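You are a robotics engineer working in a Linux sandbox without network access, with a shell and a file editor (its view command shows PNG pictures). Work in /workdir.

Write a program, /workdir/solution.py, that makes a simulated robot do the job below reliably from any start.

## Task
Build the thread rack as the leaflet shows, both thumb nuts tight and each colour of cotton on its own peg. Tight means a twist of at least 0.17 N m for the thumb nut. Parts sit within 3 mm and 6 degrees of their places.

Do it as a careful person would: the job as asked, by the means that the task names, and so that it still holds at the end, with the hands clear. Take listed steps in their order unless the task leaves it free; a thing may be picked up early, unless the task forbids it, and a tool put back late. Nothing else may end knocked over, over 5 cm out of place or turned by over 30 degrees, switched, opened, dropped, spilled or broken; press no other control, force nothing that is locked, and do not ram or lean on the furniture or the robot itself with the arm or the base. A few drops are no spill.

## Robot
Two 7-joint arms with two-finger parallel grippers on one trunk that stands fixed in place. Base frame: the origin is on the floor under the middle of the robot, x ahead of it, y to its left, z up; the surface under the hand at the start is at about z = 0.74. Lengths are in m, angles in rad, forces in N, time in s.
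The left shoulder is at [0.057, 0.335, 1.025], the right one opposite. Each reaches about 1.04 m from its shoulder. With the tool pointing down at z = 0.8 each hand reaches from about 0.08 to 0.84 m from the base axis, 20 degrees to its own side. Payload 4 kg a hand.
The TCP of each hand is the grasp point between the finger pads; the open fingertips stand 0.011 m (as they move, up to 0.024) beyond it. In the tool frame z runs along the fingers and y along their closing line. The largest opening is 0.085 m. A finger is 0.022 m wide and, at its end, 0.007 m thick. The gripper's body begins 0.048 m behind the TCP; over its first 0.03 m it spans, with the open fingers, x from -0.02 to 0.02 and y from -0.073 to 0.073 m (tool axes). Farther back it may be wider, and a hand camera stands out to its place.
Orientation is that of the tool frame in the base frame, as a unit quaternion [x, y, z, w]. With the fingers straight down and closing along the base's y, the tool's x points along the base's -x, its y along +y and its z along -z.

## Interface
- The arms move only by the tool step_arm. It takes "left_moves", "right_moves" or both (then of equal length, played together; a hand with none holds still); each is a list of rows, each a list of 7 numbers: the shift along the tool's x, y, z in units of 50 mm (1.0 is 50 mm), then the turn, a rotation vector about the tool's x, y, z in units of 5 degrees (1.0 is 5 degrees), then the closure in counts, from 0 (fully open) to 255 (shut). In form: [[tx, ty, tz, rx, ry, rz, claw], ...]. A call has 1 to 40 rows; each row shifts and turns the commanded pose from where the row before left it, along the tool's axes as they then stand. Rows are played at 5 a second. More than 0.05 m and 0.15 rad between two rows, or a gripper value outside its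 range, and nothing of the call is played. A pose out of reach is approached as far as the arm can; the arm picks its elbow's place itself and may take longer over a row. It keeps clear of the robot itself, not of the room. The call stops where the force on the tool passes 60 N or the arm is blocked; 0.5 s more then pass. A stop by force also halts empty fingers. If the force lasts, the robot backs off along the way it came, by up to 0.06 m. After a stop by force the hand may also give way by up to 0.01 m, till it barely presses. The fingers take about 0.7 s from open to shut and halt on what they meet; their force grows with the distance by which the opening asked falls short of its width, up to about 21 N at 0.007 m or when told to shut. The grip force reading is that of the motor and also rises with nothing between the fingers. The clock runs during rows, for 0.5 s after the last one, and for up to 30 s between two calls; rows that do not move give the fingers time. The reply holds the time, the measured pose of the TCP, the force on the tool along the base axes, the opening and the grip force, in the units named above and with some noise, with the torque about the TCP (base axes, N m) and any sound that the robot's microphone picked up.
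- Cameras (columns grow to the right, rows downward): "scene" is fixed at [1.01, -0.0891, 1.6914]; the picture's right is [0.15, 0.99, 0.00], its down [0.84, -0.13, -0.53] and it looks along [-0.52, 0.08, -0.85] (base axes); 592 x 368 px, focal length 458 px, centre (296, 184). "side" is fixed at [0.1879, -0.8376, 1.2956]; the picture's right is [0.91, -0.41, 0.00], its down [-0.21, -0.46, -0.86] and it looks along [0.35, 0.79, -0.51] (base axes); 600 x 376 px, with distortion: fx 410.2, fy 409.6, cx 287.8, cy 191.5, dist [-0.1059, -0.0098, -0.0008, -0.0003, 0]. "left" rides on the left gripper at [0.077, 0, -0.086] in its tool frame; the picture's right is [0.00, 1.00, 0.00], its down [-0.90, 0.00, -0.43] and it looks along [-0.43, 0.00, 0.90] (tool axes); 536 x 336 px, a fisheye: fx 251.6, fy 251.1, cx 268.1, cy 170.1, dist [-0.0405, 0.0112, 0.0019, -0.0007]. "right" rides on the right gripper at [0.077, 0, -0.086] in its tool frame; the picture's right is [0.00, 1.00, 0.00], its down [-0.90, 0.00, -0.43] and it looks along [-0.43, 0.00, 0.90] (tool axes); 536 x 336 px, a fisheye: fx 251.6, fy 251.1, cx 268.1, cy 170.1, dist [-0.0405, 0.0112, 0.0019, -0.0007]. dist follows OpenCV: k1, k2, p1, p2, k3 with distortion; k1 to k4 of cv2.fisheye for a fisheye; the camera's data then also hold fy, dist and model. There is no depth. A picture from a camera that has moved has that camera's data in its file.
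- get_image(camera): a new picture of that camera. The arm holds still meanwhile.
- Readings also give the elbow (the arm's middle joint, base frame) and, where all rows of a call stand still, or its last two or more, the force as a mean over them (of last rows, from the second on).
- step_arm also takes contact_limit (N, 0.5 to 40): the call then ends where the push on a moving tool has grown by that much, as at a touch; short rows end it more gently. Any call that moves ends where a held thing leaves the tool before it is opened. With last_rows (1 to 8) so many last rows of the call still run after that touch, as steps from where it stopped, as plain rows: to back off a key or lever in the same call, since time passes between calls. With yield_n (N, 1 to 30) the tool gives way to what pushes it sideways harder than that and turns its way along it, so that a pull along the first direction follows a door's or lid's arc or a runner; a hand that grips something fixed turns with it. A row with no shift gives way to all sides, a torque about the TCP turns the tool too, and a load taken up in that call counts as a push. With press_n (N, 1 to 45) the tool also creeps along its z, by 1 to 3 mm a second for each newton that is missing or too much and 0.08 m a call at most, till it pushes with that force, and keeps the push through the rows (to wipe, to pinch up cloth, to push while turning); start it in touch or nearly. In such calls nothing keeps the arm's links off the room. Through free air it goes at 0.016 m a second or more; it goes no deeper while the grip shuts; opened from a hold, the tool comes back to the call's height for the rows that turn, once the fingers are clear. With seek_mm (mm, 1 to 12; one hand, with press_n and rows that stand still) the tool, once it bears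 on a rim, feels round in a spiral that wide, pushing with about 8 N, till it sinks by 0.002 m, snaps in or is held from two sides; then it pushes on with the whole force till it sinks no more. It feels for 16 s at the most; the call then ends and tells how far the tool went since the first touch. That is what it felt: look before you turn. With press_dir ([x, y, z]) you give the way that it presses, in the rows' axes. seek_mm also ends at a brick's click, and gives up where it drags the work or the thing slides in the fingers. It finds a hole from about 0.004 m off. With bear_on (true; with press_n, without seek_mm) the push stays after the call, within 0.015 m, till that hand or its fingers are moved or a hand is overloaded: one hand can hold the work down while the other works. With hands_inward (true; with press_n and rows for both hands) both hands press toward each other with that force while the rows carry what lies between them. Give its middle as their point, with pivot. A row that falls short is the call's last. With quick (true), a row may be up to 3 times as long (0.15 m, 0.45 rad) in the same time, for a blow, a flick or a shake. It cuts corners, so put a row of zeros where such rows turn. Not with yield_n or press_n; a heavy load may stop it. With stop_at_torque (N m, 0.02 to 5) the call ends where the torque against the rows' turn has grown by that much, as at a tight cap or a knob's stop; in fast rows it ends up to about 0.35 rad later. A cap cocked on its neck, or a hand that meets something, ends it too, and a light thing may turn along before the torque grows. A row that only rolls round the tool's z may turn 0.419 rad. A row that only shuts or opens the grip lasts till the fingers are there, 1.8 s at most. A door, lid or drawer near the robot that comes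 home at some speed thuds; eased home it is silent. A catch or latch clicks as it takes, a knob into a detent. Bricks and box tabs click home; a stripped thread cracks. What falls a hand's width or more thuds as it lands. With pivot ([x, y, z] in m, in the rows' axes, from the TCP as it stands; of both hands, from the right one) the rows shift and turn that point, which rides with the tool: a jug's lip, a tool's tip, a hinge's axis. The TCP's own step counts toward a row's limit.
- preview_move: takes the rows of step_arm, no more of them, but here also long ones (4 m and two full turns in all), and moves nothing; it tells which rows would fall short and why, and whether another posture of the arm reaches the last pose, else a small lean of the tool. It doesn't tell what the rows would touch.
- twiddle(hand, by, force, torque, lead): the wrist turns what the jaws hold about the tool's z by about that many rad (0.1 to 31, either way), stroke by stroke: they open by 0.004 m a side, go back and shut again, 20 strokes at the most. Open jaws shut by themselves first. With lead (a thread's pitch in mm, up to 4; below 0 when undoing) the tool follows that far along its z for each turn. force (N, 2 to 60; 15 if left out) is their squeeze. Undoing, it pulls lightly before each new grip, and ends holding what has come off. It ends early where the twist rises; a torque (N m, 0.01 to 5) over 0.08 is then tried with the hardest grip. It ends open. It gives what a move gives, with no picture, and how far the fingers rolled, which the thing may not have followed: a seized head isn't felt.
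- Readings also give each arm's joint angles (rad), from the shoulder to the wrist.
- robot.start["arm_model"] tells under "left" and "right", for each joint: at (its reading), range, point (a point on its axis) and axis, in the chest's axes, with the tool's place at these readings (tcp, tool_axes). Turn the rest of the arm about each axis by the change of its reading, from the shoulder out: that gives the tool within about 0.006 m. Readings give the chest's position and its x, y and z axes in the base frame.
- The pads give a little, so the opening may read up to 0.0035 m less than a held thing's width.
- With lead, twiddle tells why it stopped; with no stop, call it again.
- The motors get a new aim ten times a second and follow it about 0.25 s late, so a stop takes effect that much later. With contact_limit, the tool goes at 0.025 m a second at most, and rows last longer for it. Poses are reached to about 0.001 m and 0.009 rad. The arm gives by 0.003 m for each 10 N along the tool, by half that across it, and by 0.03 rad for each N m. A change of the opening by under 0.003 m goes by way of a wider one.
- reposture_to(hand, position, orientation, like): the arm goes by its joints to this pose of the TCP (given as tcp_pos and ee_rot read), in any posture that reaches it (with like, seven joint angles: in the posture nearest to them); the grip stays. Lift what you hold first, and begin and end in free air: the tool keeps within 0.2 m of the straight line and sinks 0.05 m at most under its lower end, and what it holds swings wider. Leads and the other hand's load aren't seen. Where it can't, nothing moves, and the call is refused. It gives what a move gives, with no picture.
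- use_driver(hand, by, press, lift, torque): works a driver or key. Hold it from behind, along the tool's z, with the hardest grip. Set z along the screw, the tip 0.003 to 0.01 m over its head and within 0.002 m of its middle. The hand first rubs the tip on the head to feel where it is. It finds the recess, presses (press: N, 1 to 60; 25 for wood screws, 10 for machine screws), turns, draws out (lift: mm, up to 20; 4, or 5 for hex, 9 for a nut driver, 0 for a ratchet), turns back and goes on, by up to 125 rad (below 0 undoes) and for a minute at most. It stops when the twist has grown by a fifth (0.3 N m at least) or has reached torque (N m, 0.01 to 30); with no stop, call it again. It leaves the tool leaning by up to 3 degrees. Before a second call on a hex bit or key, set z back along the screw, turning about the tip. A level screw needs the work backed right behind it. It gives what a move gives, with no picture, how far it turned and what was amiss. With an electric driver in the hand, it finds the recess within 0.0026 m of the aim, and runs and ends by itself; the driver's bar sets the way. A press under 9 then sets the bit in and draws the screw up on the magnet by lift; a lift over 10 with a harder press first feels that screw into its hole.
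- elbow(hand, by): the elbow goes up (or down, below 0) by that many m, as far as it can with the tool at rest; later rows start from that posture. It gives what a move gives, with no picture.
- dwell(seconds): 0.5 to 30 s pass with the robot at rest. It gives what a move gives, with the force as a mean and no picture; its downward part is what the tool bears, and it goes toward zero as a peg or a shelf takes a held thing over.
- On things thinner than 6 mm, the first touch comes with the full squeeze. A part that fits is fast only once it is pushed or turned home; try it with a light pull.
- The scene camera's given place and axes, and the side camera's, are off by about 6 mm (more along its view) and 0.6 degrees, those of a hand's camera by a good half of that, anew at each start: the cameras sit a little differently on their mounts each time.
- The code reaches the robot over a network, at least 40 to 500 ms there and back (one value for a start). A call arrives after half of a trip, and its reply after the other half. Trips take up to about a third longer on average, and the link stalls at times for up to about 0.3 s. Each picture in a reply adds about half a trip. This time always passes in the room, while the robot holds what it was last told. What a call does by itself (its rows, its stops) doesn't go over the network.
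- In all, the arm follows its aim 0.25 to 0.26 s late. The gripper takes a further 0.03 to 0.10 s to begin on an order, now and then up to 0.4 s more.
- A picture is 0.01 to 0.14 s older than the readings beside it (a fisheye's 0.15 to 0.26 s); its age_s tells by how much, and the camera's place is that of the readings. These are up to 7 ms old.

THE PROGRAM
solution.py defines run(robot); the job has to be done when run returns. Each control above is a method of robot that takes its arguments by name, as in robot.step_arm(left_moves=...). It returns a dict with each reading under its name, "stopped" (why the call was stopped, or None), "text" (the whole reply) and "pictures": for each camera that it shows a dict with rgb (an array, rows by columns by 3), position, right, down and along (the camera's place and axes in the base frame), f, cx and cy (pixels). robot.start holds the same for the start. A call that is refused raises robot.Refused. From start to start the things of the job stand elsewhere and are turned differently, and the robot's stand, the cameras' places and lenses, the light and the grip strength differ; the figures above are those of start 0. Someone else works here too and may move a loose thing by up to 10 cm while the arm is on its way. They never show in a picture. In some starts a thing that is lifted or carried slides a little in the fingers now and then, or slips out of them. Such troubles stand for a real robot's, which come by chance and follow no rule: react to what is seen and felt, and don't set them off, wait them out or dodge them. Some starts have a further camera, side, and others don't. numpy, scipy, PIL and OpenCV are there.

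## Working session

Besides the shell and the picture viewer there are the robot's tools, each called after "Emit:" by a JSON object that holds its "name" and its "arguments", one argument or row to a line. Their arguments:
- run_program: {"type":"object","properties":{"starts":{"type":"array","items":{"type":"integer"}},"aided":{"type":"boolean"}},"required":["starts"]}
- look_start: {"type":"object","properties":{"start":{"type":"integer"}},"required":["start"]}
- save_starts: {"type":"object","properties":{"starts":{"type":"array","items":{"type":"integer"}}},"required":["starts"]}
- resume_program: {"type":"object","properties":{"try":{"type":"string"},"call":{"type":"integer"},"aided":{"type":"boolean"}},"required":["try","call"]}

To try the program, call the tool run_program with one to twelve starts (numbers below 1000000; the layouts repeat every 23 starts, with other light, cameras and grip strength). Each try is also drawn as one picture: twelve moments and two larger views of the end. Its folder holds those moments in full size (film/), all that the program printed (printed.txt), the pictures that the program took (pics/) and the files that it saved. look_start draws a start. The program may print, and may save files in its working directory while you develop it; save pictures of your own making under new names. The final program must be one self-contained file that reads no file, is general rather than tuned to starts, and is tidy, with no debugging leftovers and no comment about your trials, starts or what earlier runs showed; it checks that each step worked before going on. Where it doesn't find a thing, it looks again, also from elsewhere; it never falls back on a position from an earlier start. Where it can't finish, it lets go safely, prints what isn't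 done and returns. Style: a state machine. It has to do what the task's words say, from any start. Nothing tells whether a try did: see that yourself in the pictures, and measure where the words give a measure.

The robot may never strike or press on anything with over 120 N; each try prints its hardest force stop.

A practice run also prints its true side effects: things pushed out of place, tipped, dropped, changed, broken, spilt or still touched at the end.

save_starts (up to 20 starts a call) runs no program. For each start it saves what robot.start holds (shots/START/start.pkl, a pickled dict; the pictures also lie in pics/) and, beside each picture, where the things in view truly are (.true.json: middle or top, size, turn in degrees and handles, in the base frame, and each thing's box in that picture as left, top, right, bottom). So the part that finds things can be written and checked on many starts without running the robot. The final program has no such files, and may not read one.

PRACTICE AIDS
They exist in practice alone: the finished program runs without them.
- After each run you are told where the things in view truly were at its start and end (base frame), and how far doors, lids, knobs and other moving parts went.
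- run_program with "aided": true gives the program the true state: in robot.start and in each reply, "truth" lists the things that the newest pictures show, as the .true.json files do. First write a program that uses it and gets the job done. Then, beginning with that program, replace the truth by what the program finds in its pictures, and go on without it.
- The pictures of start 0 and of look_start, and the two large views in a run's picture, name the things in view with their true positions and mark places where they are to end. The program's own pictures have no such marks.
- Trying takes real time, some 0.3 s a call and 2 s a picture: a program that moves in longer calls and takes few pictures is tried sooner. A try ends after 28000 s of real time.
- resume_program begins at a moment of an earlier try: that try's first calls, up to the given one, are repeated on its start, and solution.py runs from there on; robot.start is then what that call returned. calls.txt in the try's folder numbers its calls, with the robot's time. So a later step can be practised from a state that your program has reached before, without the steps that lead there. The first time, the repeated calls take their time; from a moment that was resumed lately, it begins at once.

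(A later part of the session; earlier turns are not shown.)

View /workdir/v/a.png

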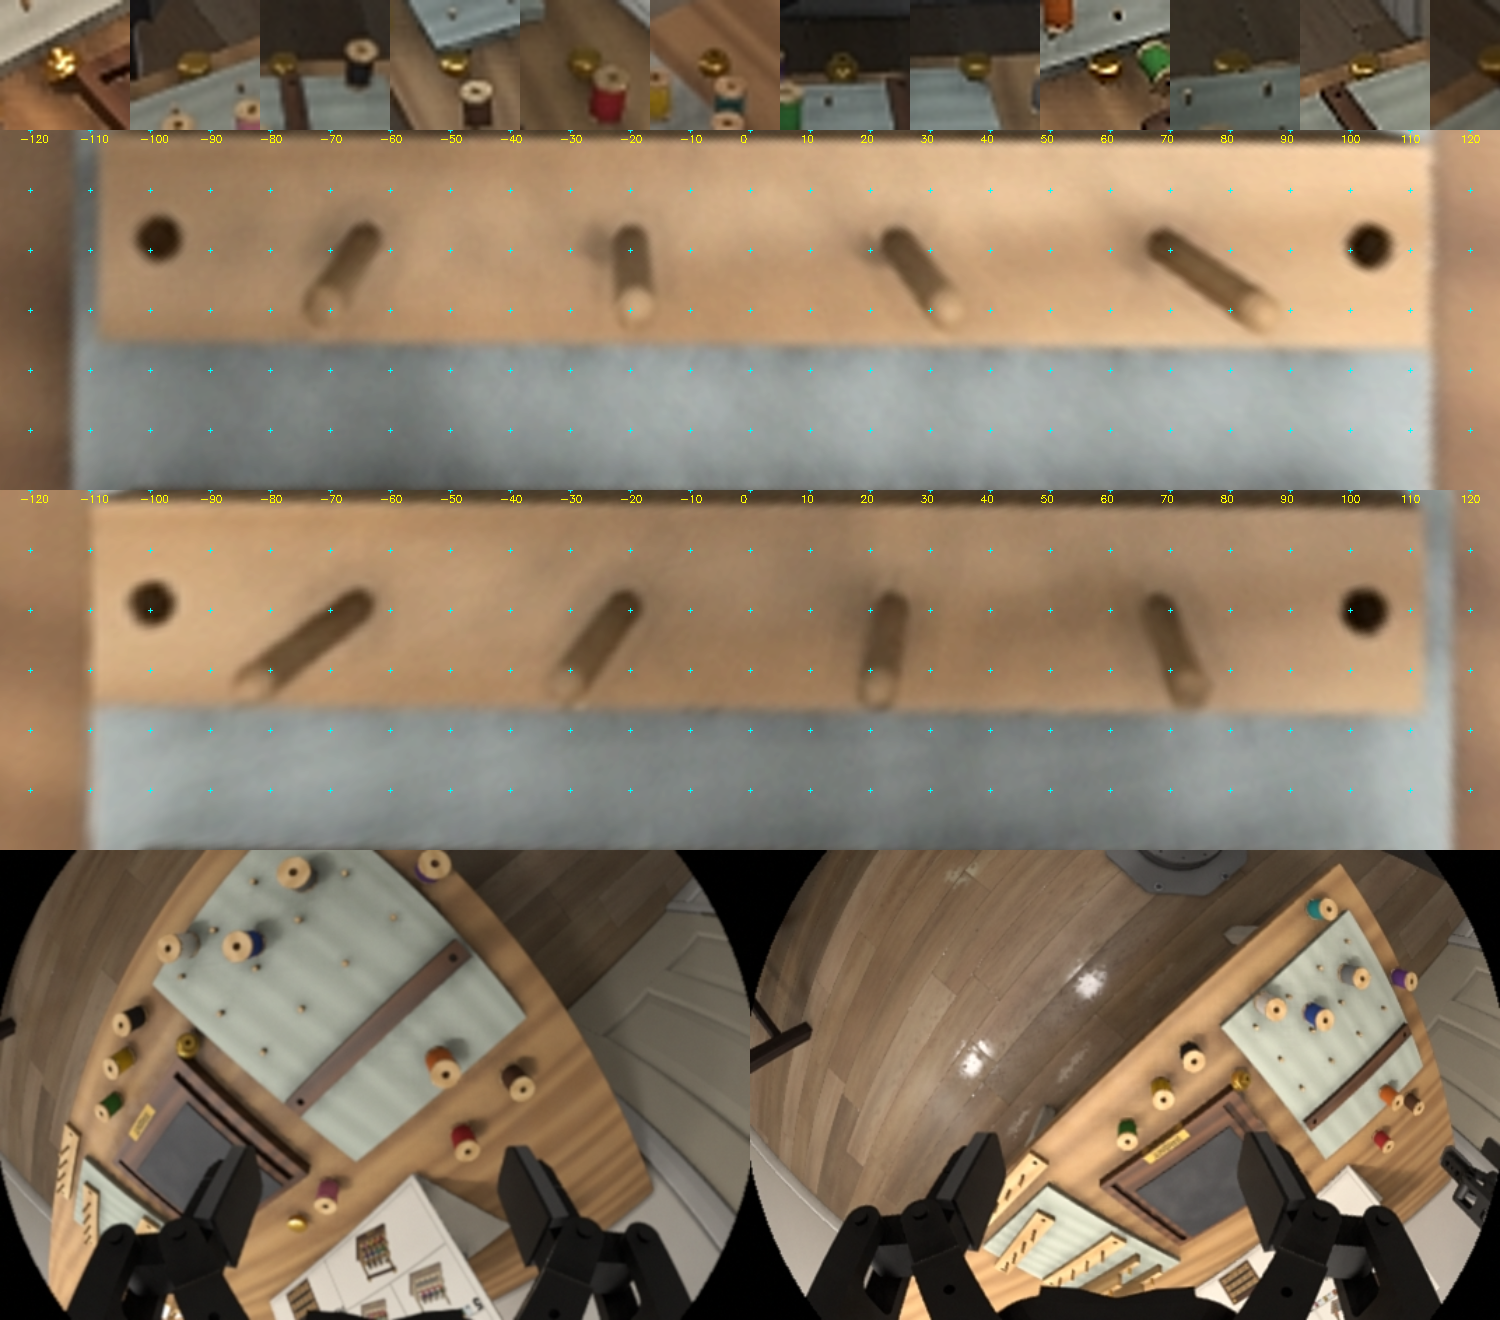

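```bash
cd /workdir && ls src dev runs
```

```text
dev:
base0.py
calib_test.py
cam.py
common_t.py
logs.py
logwrap.py
rect.py
sol.py
t1.py

runs:
003_start1
004_start0
005_start0
006_start0
007_start0
007_start1
007_start3
008_start0

src:
00_head.py
40_arm.py
```

```bash
cd /workdir && cat src/00_head.py src/40_arm.py build.py dev/common_t.py dev/t1.py dev/logwrap.py dev/logs.py
```

```text
"""Builds the thread rack of the leaflet with two arms.

The hand cameras are calibrated on the holes of the kit, every part is found by fitting its
model to the edges in the pictures, and every grasp is chosen for reach and clearance.
A state machine (class Job) takes the leaflet's steps in order and checks each one.
"""
import itertools
import re
from dataclasses import dataclass, field

import cv2
import numpy as np
from scipy import ndimage
from scipy.optimize import least_squares, linear_sum_assignment
from scipy.spatial.transform import Rotation

cv2.setNumThreads(1)

MM = 0.001
X, Y, Z = np.eye(3)


class Trouble(Exception):
    """A step did not work out; the state machine decides how to go on."""


# ---------------------------------------------------------------- geometry

def unit(v):
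    v = np.asarray(v, float)
    return v / np.maximum(np.linalg.norm(v, axis=-1, keepdims=True), 1e-12)


def frame(origin=(0, 0, 0), axes=None):
    pose = np.eye(4)
    pose[:3, 3] = origin
    if axes is not None:
        pose[:3, :3] = axes
    return pose


def turn(vector):
    return frame(axes=cv2.Rodrigues(np.asarray(vector, float))[0])


def frame_zx(origin, z, x):
    """The pose with this z axis whose x axis is nearest to x."""
    z = unit(z)
    y = unit(np.cross(z, x))
    return frame(origin, np.column_stack([np.cross(y, z), y, z]))


def level_frame(origin, yaw):
    return frame(origin) @ turn(yaw * Z)


def inverse(pose):
    return frame(-pose[:3, :3].T @ pose[:3, 3], pose[:3, :3].T)


def apply(pose, points):
    return np.asarray(points) @ pose[:3, :3].T + pose[:3, 3]


def shifted(pose, by):
    return frame(pose[:3, 3] + by, pose[:3, :3])


def rotation_vector(pose):
    return Rotation.from_matrix(pose[:3, :3]).as_rotvec()


def gap(a, b):
    """Distance and angle between two poses."""
    cosine = (np.trace(a[:3, :3].T @ b[:3, :3]) - 1) / 2
    return np.linalg.norm(a[:3, 3] - b[:3, 3]), np.arccos(np.clip(cosine, -1, 1))


def between(a, b, share):
    pose = a @ turn(share * rotation_vector(inverse(a) @ b))
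    pose[:3, 3] = a[:3, 3] + share * (b[:3, 3] - a[:3, 3])
    return pose


def heading(angle):
    return np.array([np.cos(angle), np.sin(angle), 0.0])


def yaw_of(pose):
    return np.arctan2(pose[1, 0], pose[0, 0])


def tilt_of(pose):
    return np.arccos(np.clip(pose[2, 2], -1, 1))


def wrapped(angle):
    return (angle + np.pi) % (2 * np.pi) - np.pi


def across(direction):
    """Some unit vector at right angles to the direction."""
    return unit(np.cross(direction, X if abs(direction[0]) < 0.8 else Y))


# ---------------------------------------------------------------- arms

FULL_OPENING = 0.085
ROW_SHIFT, ROW_TURN = 0.045, 0.14


def claw_for(opening):
    return float(np.clip(255 * (1 - opening / (FULL_OPENING + 0.001)), 0, 255))


class Arm:
    """One arm: its readings, its kinematics and its plain moves."""

    def __init__(self, rig, name):
        self.rig, self.name = rig, name
        self.model = rig.robot.start["arm_model"][name]
        self.chest = np.array(rig.reply["chest position"], float)
        points = np.array(self.model["point"])
        self.shoulder = self.chest + [points[0][0], points[0][1], points[1][2]]
        self.upper = np.linalg.norm(points[3] - points[1])
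        self.fore = np.linalg.norm(points[5] - points[3])
        self.tool = np.linalg.norm(np.array(self.model["tcp"]) - points[5])
        self.roll_sign = np.sign(np.dot(self.model["axis"][6], self.model["tool_axes"][2]))
        self.offset, self.skew = np.zeros(3), np.eye(3)
        self.claw = 0.0
        self.aim = self.pose

    def reading(self, key):
        return np.array(self.rig.reply[f"{self.name}_{key}"], float)

    @property
    def pose(self):
        """The tool's pose: its reading, less the error that the last picture's data showed."""
        axes = Rotation.from_quat(self.reading("ee_rot")).as_matrix()
        return frame(self.reading("tcp_pos") + self.offset, self.skew @ axes)

    @property
    def opening(self):
        return float(self.reading("opening"))

    @property
    def force(self):
        steady = f"{self.name}_mean force" in self.rig.reply
        return self.reading("mean force" if steady else "force")

    def adopt(self, pose):
        """Takes the tool's pose from a picture, which gives it more exactly than the reading."""
        before = self.pose
        self.offset = pose[:3, 3] - self.reading("tcp_pos")
        self.skew = pose[:3, :3] @ Rotation.from_quat(self.reading("ee_rot")).as_matrix().T
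        self.aim = self.aim @ inverse(before) @ pose

    # kinematics

    def posture(self, poses):
        """For poses (n, 4, 4), with the elbow up: spare reach, wrist bend, last joint, elbow, wrist."""
        tool_x, tool_z = poses[:, :3, 0], poses[:, :3, 2]
        wrist = poses[:, :3, 3] - self.tool * tool_z
        length = np.linalg.norm(wrist - self.shoulder, axis=1)
        out = unit(wrist - self.shoulder)
        hinge = unit(np.cross(Z, out))
        used = np.minimum(length, self.upper + self.fore - 1e-6)
        along = (self.upper ** 2 - self.fore ** 2 + used ** 2) / (2 * used)
        rise = np.sqrt(np.maximum(self.upper ** 2 - along ** 2, 0))
        elbow = self.shoulder + along[:, None] * out + rise[:, None] * np.cross(out, hinge)
        forearm = unit(wrist - elbow)
        bend = np.arccos(np.clip(np.sum(forearm * tool_z, axis=1), -1, 1))
        pin = unit(np.cross(forearm, tool_z))
        pin *= np.where(np.sum(pin * hinge, axis=1) < -0.5, -1, 1)[:, None]
        zero = np.cross(tool_z, pin)
        roll = np.arctan2(np.sum(np.cross(zero, tool_x) * tool_z, axis=1), np.sum(zero * tool_x, axis=1))
        spare = np.minimum(self.upper + self.fore - length, length - 0.27)
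        return spare, bend, roll, elbow, wrist

    def forward(self, joints):
        pose = np.eye(4)
        for angle, at, point, axis in zip(joints, self.model["at"], self.model["point"], self.model["axis"]):
            pose = pose @ frame(point) @ turn(unit(axis) * (angle - at)) @ frame(-np.array(point))
        return frame(self.chest) @ pose @ frame(self.model["tcp"], np.array(self.model["tool_axes"]).T)

    def elbow_up_joints(self, pose):
        _, bend, roll, _, wrist = self.posture(pose[None])
        out = wrist[0] - self.shoulder
        swing = np.arctan2(out[1], out[0]) * np.sign(self.model["axis"][0][2])

        def miss(joints):
            error = inverse(pose) @ self.forward(joints)
            return np.r_[error[:3, 3], 0.3 * rotation_vector(error), joints[2]]

        return least_squares(miss, [swing, 0.5, 0, 1.3, 0, bend[0], self.roll_sign * roll[0]]).x

    def roll_zero(self, position, tool_z):
        """The tool's axes where the last joint would stand about in the middle of its range."""
        out = position - self.tool * tool_z - self.shoulder
        return frame_zx(position, tool_z, np.cross(tool_z, np.cross(Z, out)))

    def roll_of(self, pose):
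        return yaw_of(inverse(self.roll_zero(pose[:3, 3], pose[:3, 2])) @ pose)

    def sweep(self, start, goal, shares):
        """Poses on the straight way to the goal, rolling the way round that the last joint allows."""
        first, last = self.roll_of(start), self.roll_of(goal)
        joint = self.roll_sign * self.reading("joint angles")[6]
        if abs(first) > 2.0 and gap(start, self.pose)[1] < 0.5:
            first = joint + wrapped(first - joint)
        poses = []
        for share in shares:
            position = start[:3, 3] + share * (goal[:3, 3] - start[:3, 3])
            tool_z = unit(start[:3, 2] + share * (goal[:3, 2] - start[:3, 2]))
            poses.append(self.roll_zero(position, tool_z) @ turn((first + share * (last - first)) * Z))
        return poses

    # moves

    def rows(self, poses, step):
        rows, at = [], self.aim
        for pose in poses:
            distance, angle = gap(at, pose)
            count = int(max(1, np.ceil(distance / step), np.ceil(angle / ROW_TURN)))
            start = at
            for index in range(count):
                following = between(start, pose, (index + 1) / count)
                change = inverse(at) @ following
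                rows.append([*(change[:3, 3] / 0.05).tolist(),
                             *(np.degrees(rotation_vector(change)) / 5).tolist(), self.claw])
                at = following
        return rows

    def still(self, count):
        return [[0.0] * 6 + [self.claw] for _ in range(count)]

    def play(self, rows, **options):
        """Plays rows; returns why the arm was stopped, or None."""
        for first in range(0, len(rows), 40):
            reply = self.rig.call("step_arm", **{f"{self.name}_moves": rows[first:first + 40]}, **options)
            if reply["stopped"]:
                return reply["stopped"]
        return None

    def follow(self, poses, step=ROW_SHIFT, rest=1, **options):
        """Moves through the poses; returns why the arm was stopped, or None."""
        stopped = self.play(self.rows(poses, step) + self.still(rest), **options)
        distance, angle = gap(self.pose, poses[-1])
        if stopped or options.get("press_n") or distance > 6 * MM or angle > 0.04:
            self.aim = self.pose
        else:
            self.aim = between(poses[-1], self.pose, 0.25)
        return stopped

    def is_at(self, pose, distance=6 * MM, angle=0.04):
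        return bool(np.all(np.array(gap(self.pose, pose)) < [distance, angle]))

    def set_opening(self, opening):
        self.claw = claw_for(opening)
        self.play(self.still(1))

    def shut(self):
        self.claw = 255.0
        self.play(self.still(1))

    def special(self, control, **arguments):
        """A control that leaves the tool at a pose of its own choosing."""
        reply = self.rig.call(control, hand=self.name, **arguments)
        self.aim = self.pose
        return reply

    def reposture(self, pose):
        """Goes by the joints to the pose, with the elbow up."""
        self.special("reposture_to", position=(pose[:3, 3] - self.offset).tolist(),
                     orientation=Rotation.from_matrix(pose[:3, :3]).as_quat().tolist(),
                     like=self.elbow_up_joints(pose).tolist())


class Rig:
    """The robot with its newest readings."""

    def __init__(self, robot):
        self.robot, self.reply = robot, robot.start
        self.arms = [Arm(self, name) for name in ("left", "right")]

    def call(self, control, **arguments):
        try:
            self.reply = getattr(self.robot, control)(**arguments)
        except self.robot.Refused as refusal:
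            raise Trouble(f"{control} was refused: {refusal}") from None
        return self.reply

import sys,glob,re
# build.py [test file] [--log] : concatenates src into solution.py
args=[a for a in sys.argv[1:] if not a.startswith('--')]
src=''.join(open(f).read() for f in sorted(glob.glob('/workdir/src/*.py')))
open('/workdir/dev/sol.py','w').write(src)
for a in args: src+='\n'+open(a).read()
if '--log' in sys.argv: src+=open('/workdir/dev/logwrap.py').read()
if '--nosol' not in sys.argv: open('/workdir/solution.py','w').write(src.rstrip('\n')+'\n')
compile(src,'solution.py','exec')
np.set_printoptions(precision=4,suppress=True,linewidth=200)
def say(a,tag):
    r=a.rig.reply
    print(tag,'t',r['time_s'],'p',a.pose[:3,3],'F',a.force,'T',a.reading('torque'),'op',a.opening,'gf',r[a.name+'_grip_force'],'|',r['stopped'],'|',[l for l in r['text'].split('\n') if not re.match(r'(left|right|time|chest)[_ ]',l)])
def go(a,goal,tag=None,**kw):
    d,_=gap(a.aim,goal); n=int(max(d/0.045,abs(a.roll_of(goal)-a.roll_of(a.aim))/0.12,1))+1
    s=a.follow(a.sweep(a.aim,goal,np.arange(1,n+1)/n),**kw)
    if tag or not a.is_at(goal): say(a,(tag or '')+' miss %.4f %.3f'%gap(a.pose,goal))
    return s
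def tool(p,z,x): return frame_zx(p,z,x)
def tr(rig,name,k=0):
    T=sorted([t for t in rig.reply['truth'] if t['name']==name],key=lambda t:t['centre'][0]); return T[k]
CAM=frame([.077,0,-.086],np.array([[0,1,0],[-.9028,0,-.43],[-.43,0,.9028]]).T)
def pic(a):
    r=a.rig.robot.get_image(camera=a.name); c=r['pictures'][a.name]
    u,_,v=np.linalg.svd(np.array([c['right'],c['down'],c['along']]).T)
    a.adopt(frame(c['position'],u@v)@inverse(CAM)); return c
def run(robot):
    rig=Rig(robot); L,R=rig.arms
    for a in rig.arms:
        print(a.shoulder,a.upper,a.fore,a.tool,a.roll_sign,a.reading('joint angles'),a.elbow_up_joints(a.pose),a.posture(a.pose[None])[:3],gap(a.forward(a.reading('joint angles')),a.pose))
    L.reposture(tool([0.35,0.45,1.1],-Z,Y)); say(L,'L'); print(L.reading('joint angles'))
    R.reposture(tool([0.45,-0.3,1.1],-Z,-Y)); say(R,'R'); print(R.reading('joint angles'))
    R.shut()
    # push right board along +x at its front edge
    go(R,tool([0.385,-0.22,0.86],-Z,-Y)); go(R,tool([0.385,-0.22,0.768],-Z,-Y),'down',contact_limit=10)
    for i in range(3):
        R.follow([shifted(R.aim,0.015*X)],contact_limit=15); say(R,'push board')
    pic(R)
    R.follow([shifted(R.aim,-0.01*X),shifted(R.aim,-0.01*X+0.15*Z)])
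    # push the base along +y ... then -x by the slot
    go(R,tool([0.608,-0.162,0.9],-Z,-Y)); go(R,tool([0.608,-0.162,0.77],-Z,-Y),'down',contact_limit=10)
    for i in range(3):
        R.follow([shifted(R.aim,0.01*Y)],contact_limit=20); say(R,'push base'); print(tr(rig,'rack base'))
    R.follow([shifted(R.aim,-0.01*Y),shifted(R.aim,-0.01*Y+0.1*Z)])
    b=tr(rig,'rack base')
    R.set_opening(0.06)
    c=np.array(b['centre']); c[2]=0.80
    go(R,tool(c,-Z,-Y)); R.follow([shifted(R.aim,-0.03*Z)],contact_limit=4); say(R,'touch felt')
    R.follow([R.aim],rest=5,press_n=15); say(R,'press')
    R.follow([shifted(R.aim,-0.07*X)],step=0.007,press_n=15); say(R,'drag'); print(tr(rig,'rack base'))
    R.follow([R.aim@turn(0.3*Z)],press_n=15); say(R,'twist'); print(tr(rig,'rack base'))
    R.follow([shifted(R.aim,0.2*Z)]); pic(R)

_run = run
def run(robot):
    import pickle, time
    class Spy:
        Refused = robot.Refused
        start = robot.start
        def __getattr__(self, name):
            def call(**kw):
                t = time.time()
                try:
                    r = getattr(robot, name)(**kw)
                except robot.Refused as e:
                    pickle.dump((name, kw, {'refused': str(e)}, 0), f); f.flush()
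                    raise
                pickle.dump((name, kw, r, time.time() - t), f); f.flush()
                return r
            return call
    with open('log.pkl', 'wb') as f:
        pickle.dump(('start', {}, robot.start, 0), f)
        _run(Spy())
import pickle,glob
def log(run):
    p=glob.glob(f'/workdir/runs/{run}*/log.pkl')[0]; out=[]
    with open(p,'rb') as f:
        while True:
            try: out.append(pickle.load(f))
            except EOFError: return out
```

```bash
cd /workdir
head -c 3000 runs/008_start0/printed.txt; echo; cat dev/cam.py dev/rect.py truth.py mont.py up.py; ls shots/0 shots/0/pics; cat shots/0/pics/000_scene.true.json | head -c 1500
```

```text
[0.0601 0.33   1.025 ] 0.42086304185566115 0.3143826172039415 0.3095004038769578 1.0 [-0.518  0.487 -1.079  1.506  0.433  1.405  2.559] [0.1702 0.2888 0.     1.5325 0.0004 1.3183 2.9714] (array([0.2004]), array([1.318]), array([2.9682])) (np.float64(0.0005278342493985483), np.float64(0.0))
[ 0.0601 -0.33    1.025 ] 0.4208253794627886 0.3145016534137778 0.30950003231017603 -1.0 [-0.03   0.581 -0.689  1.37   0.368  1.319  2.471] [ 0.3701  0.4862 -0.      1.388   0.0001  1.2674  2.7714] (array([0.1661]), array([1.2672]), array([-2.7688])) (np.float64(0.000373970055034503), np.float64(0.0022414195320153885))
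L t 11.8 p [0.3502 0.4497 1.0998] F [-0.2  0.   0.4] T [ 0.    0.   -0.01] op 0.0849 gf 0.1 | None | []
[-0.513  0.01  -0.117  1.676  0.     1.461 -1.173]
R t 24.8 p [ 0.4499 -0.3005  1.1006] F [ 0.7 -0.9 -0.1] T [ 0.02  0.   -0.02] op 0.0854 gf 0.0 | None | []
[ 0.096  0.187  0.03   1.473 -0.005  1.484 -1.635]
down miss 0.0036 0.006 t 34.0 p [ 0.3844 -0.2218  0.7711] F [ 0.3  0.2 -0.6] T [ 0.02 -0.02 -0.01] op 0.0001 gf 16.6 | None | []
push board t 35.7 p [ 0.4    -0.2215  0.7691] F [ 0.4 -0.5  0.4] T [ 0.01  0.   -0.01] op 0.0001 gf 16.9 | None | []
push board t 37.5 p [ 0.4119 -0.2195  0.7683] F [-6.4  1.8  1.6] T [ 0.03  0.04 -0.03] op 0.0001 gf 16.7 | None | []
push board t 39.3 p [ 0.4275 -0.2194  0.7668] F [-6.9  2.2  2.5] T [0.   0.03 0.01] op 0.0001 gf 17.1 | None | []
down miss 0.0046 0.009 t 50.6 p [ 0.6065 -0.1588  0.7671] F [-0.3 -0.2  0. ] T [-0.02 -0.01  0.01] op 0.0001 gf 16.9 | None | []
push base t 52.2 p [ 0.6075 -0.1521  0.7688] F [ 0.1 -3.3  0.9] T [-0.04  0.02  0.02] op 0.0001 gf 16.5 | None | []
{'name': 'rack base', 'centre': [0.608, -0.041, 0.753], 'size': [0.24, 0.2, 0.026], 'yaw': 2.0, 'tilt': 0, 'foot_top_z': [0.74, 0.766]}
push base t 53.7 p [ 0.609  -0.1456  0.7692] F [-1.1 -7.6  1.1] T [-0.1   0.05  0.01] op 0.0001 gf 17.0 | None | []
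{'name': 'rack base', 'centre': [0.608, -0.034, 0.753], 'size': [0.24, 0.2, 0.026], 'yaw': 2.0, 'tilt': 0, 'foot_top_z': [0.74, 0.766]}
push base t 55.3 p [ 0.6094 -0.1363  0.7691] F [-0.3 -6.7  0.8] T [-0.08 -0.02  0.02] op 0.0001 gf 16.4 | None | []
{'name': 'rack base', 'centre': [0.609, -0.025, 0.753], 'size': [0.24, 0.2, 0.026], 'yaw': 2.0, 'tilt': 0, 'foot_top_z': [0.74, 0.766]}
touch felt t 62.9 p [ 0.6107 -0.0218  0.7848] F [-0.4 -1.2  1.5] T [-0.04 -0.06 -0.02] op 0.0593 gf 0.1 | stopped in row 1 (right hand): the force on the tool changed by as much as was asked; the commanded pose now lies on the row's line, as far along as the tool got | ["stopped in row 1 (right hand): the force on the tool changed by as much as was asked; the commanded pose now lies on the row's line, as far along as the tool got"]
press t 65.1 p [ 0.6113 -0.0219  0.7842] F [-2.48 -2.67 12.94] T [-0.1   0.33  0.05] op 0.0613 gf 4.6 | None | []
drag t 67.0 p [ 0.5945 -0.022   0.7852] F [ 1.3 -0.6  3.2] T [0.   0.02 0.02] op 0.0598 gf 0.1 | stopped in row 5 (right hand): the held thing left the tool; the c
import numpy as np, json, cv2
def load(f):
    d=json.load(open(f+'.json')); d['rgb']=cv2.imread(f+'.png')[:,:,::-1]; return d
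def ray(c,uv):
    uv=np.array(uv,float).reshape(-1,1,2)
    K=np.array([[c['f'],0,c['cx']],[0,c.get('fy',c['f']),c['cy']],[0,0,1]])
    if c.get('model')=='fisheye': n=cv2.fisheye.undistortPoints(uv,K,np.array(c['dist'],float))
    else: n=cv2.undistortPoints(uv,K,np.array(c.get('dist',[0]*5),float))
    n=n.reshape(-1,2)
    d=n[:,:1]*np.array(c['right'])+n[:,1:]*np.array(c['down'])+np.array(c['along'])
    return d/np.linalg.norm(d,axis=1,keepdims=True)
def onz(c,uv,z):
    d=ray(c,uv);p=np.array(c['position']);return p+d*((z-p[2])/d[:,2:])
def tri(obs):
    A=np.zeros((3,3));b=np.zeros(3)
    for c,uv in obs:
        d=ray(c,uv)[0];M=np.eye(3)-np.outer(d,d);A+=M;b+=M@np.array(c['position'])
    return np.linalg.solve(A,b)
import sys; sys.path.insert(0,'/workdir/dev')
from calib_test import *
M={'left':np.array([-0.0005,0.0015,0.0031,0.0032,0.,0.0039,0.2388,-0.3953,0.0005]),'right':np.array([0.0028,-0.0034,0.0018,-0.0046,-0.0026,-0.0003,0.0588,0.0341,-0.0004])}
def rect(name,o,u,v,ur,vr,s=5,gain=1.5,run='006_start0'):
    c=load(f'runs/{run}/pics/'+name); m=M[name.split('_')[1]]
    a=np.arange(ur[0]*s,ur[1]*s)/s; b=np.arange(vr[1]*s,vr[0]*s,-1)/s
    A,B=np.meshgrid(a,b); P=np.array(o)+A[...,None]*np.array(u)/1000+B[...,None]*np.array(v)/1000
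    uv=proj(c,P,m).astype(np.float32)
    im=cv2.remap(np.ascontiguousarray(c['rgb'][...,::-1]),uv[...,0],uv[...,1],cv2.INTER_CUBIC)
    im=np.clip(im*float(gain),0,255).astype(np.uint8)
    for x in range(-200,201,10):
        if ur[0]<=x<ur[1]:
            X=(x-ur[0])*s; cv2.putText(im,str(x),(X-10,12),0,0.33,(0,255,255),1)
            for y in range(-200,201,10):
                if vr[0]<y<=vr[1]:
                    Y=(vr[1]-y)*s; im[Y,max(X-2,0):X+3]=(255,255,0); im[max(Y-2,0):Y+3,X]=(255,255,0)
                    if x==ur[0]: cv2.putText(im,str(y),(2,Y+4),0,0.33,(0,255,255),1)
    return im
def dirs(deg):
    a=np.radians(deg); return np.array([np.cos(a),np.sin(a),0]),np.array([-np.sin(a),np.cos(a),0])
if __name__=='__main__':
    x,y=dirs(167)
    o=np.array([0.612,-0.353,0.746])+0.005*x
    a=rect('052_right',o,y,[0,0,1],(-100,100),(0,190),s=4,gain=1.9); b=rect('050_right',o,y,[0,0,1],(-100,100),(0,190),s=4,gain=1.9)
    cv2.imwrite('v/a.png',np.hstack([a,b]))
    x,y=dirs(2)
    a=rect('062_right',[0.608,-0.041,0.766],x,y,(-130,130),(-110,110),s=4,gain=2.2)
    b=rect('065_right',[0.608,-0.041,0.766],x,y,(-130,-60),(-110,110),s=4,gain=2.2)
    c=rect('067_right',[0.608,-0.041,0.766],x,y,(60,130),(-110,110),s=4,gain=2.2)
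    cv2.imwrite('v/b.png',np.hstack([a,b,c]))
import json, glob, pickle, numpy as np
def things(s):
    out={}
    for f in glob.glob(f'/workdir/shots/{s}/pics/*.true.json'):
        for t in json.load(open(f))['things']:
            out[(t['name'],tuple(t['centre']))]=t
    return list(out.values())
def start(s):
    return pickle.load(open(f'/workdir/shots/{s}/start.pkl','rb'))
import sys,cv2,glob,numpy as np
# mont.py out cols scale files...
out=sys.argv[1];cols=int(sys.argv[2]);s=float(sys.argv[3]);fs=sys.argv[4:]
ims=[]
for f in fs:
    im=cv2.imread(f); im=cv2.resize(im,(int(536*s),int(336*s)),interpolation=cv2.INTER_CUBIC if s>1 else cv2.INTER_AREA)
    cv2.putText(im,f.split('/')[-1][:-4],(3,14),0,0.5,(0,255,255),1); ims.append(im)
while len(ims)%cols: ims.append(np.zeros_like(ims[0]))
cv2.imwrite(out,np.vstack([np.hstack(ims[i:i+cols]) for i in range(0,len(ims),cols)]))
import sys, cv2
f=sys.argv[1]; s=float(sys.argv[2]); out=sys.argv[3]
im=cv2.imread(f)
if len(sys.argv)>4:
    x0,y0,x1,y1=map(int,sys.argv[4:8]); im=im[y0:y1,x0:x1]
cv2.imwrite(out,cv2.resize(im,None,fx=s,fy=s,interpolation=cv2.INTER_CUBIC))
shots/0:
pics
start.pkl

shots/0/pics:
000_left.json
000_left.png
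000_left.true.json
000_right.json
000_right.png
000_right.true.json
000_scene.json
000_scene.png
000_scene.true.json
000_side.json
000_side.png
000_side.true.json
{"time_s": 0.0, "things": [{"name": "rack base", "centre": [0.608, -0.041, 0.753], "size": [0.24, 0.2, 0.026], "yaw": 2.0, "tilt": 0, "foot_top_z": [0.74, 0.766], "box": [239, 193, 348, 310]}, {"name": "red cotton reel", "centre": [0.36, 0.251, 0.76], "size": [0.027, 0.025, 0.04], "yaw": 168.0, "tilt": 0, "foot_top_z": [0.74, 0.78], "box": [383, 133, 396, 151]}, {"name": "orange cotton reel", "centre": [0.368, 0.342, 0.76], "size": [0.027, 0.025, 0.04], "yaw": -61.0, "tilt": 0, "foot_top_z": [0.74, 0.78], "box": [417, 131, 432, 149]}, {"name": "yellow cotton reel", "centre": [0.396, 0.031, 0.76], "size": [0.027, 0.025, 0.04], "yaw": 21.0, "tilt": 0, "foot_top_z": [0.74, 0.78], "box": [301, 156, 312, 173]}, {"name": "pink cotton reel", "centre": [0.726, 0.242, 0.76], "size": [0.027, 0.025, 0.04], "yaw": 141.0, "tilt": 0, "foot_top_z": [0.74, 0.78], "box": [421, 269, 438, 287]}, {"name": "green cotton reel", "centre": [0.455, 0.033, 0.76], "size": [0.027, 0.025, 0.04], "yaw": -75.0, "tilt": 0, "foot_top_z": [0.74, 0.78], "box": [306, 175, 317, 193]}, {"name": "teal cotton reel", "centre": [0.466, 0.216, 0.776], "size": [0.027, 0.025, 0.04], "yaw": -62.0, "tilt": 0, "foot_top_z": [0.756, 0.796], "box": [381, 166, 395, 184]}, {"name": "blue cotton reel", "centre": [0.55, 0.256, 0.776], "size": [0.027, 0.025, 0.04], "yaw": -29.0, "tilt": 0, "foot_top_z": [0.756, 0.796], "box": [406, 193, 422, 212]}, {"name": "purple cotton reel", "centre": [0.371, -0.044, 0.76], "size": [0.027, 0.
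```

View /workdir/start0/pics/000_scene.png

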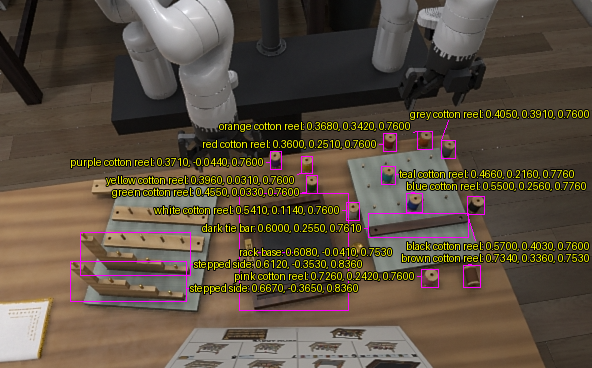

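```bash
cd /workdir && ls runs/006_start0/pics/*.png | xargs -n1 basename | tr '\n' ' '; python3 mont.py v/m.png 3 1 $(ls runs/006_start0/pics/*_right.png | sed -n '2p;4p;6p;8p;10p;12p') $(ls runs/006_start0/pics/*_left.png | sed -n '2p;4p;6p;8p;10p;12p')
```

```text
000_left.png 000_right.png 000_scene.png 000_side.png 042_right.png 045_right.png 047_right.png 050_right.png 052_right.png 055_right.png 057_right.png 060_right.png 062_right.png 065_right.png 067_right.png 070_right.png 074_left.png 076_left.png 079_left.png 081_left.png 084_left.png 086_left.png 089_left.png 092_left.png 095_left.png 097_left.png 100_left.png 103_left.png 
```

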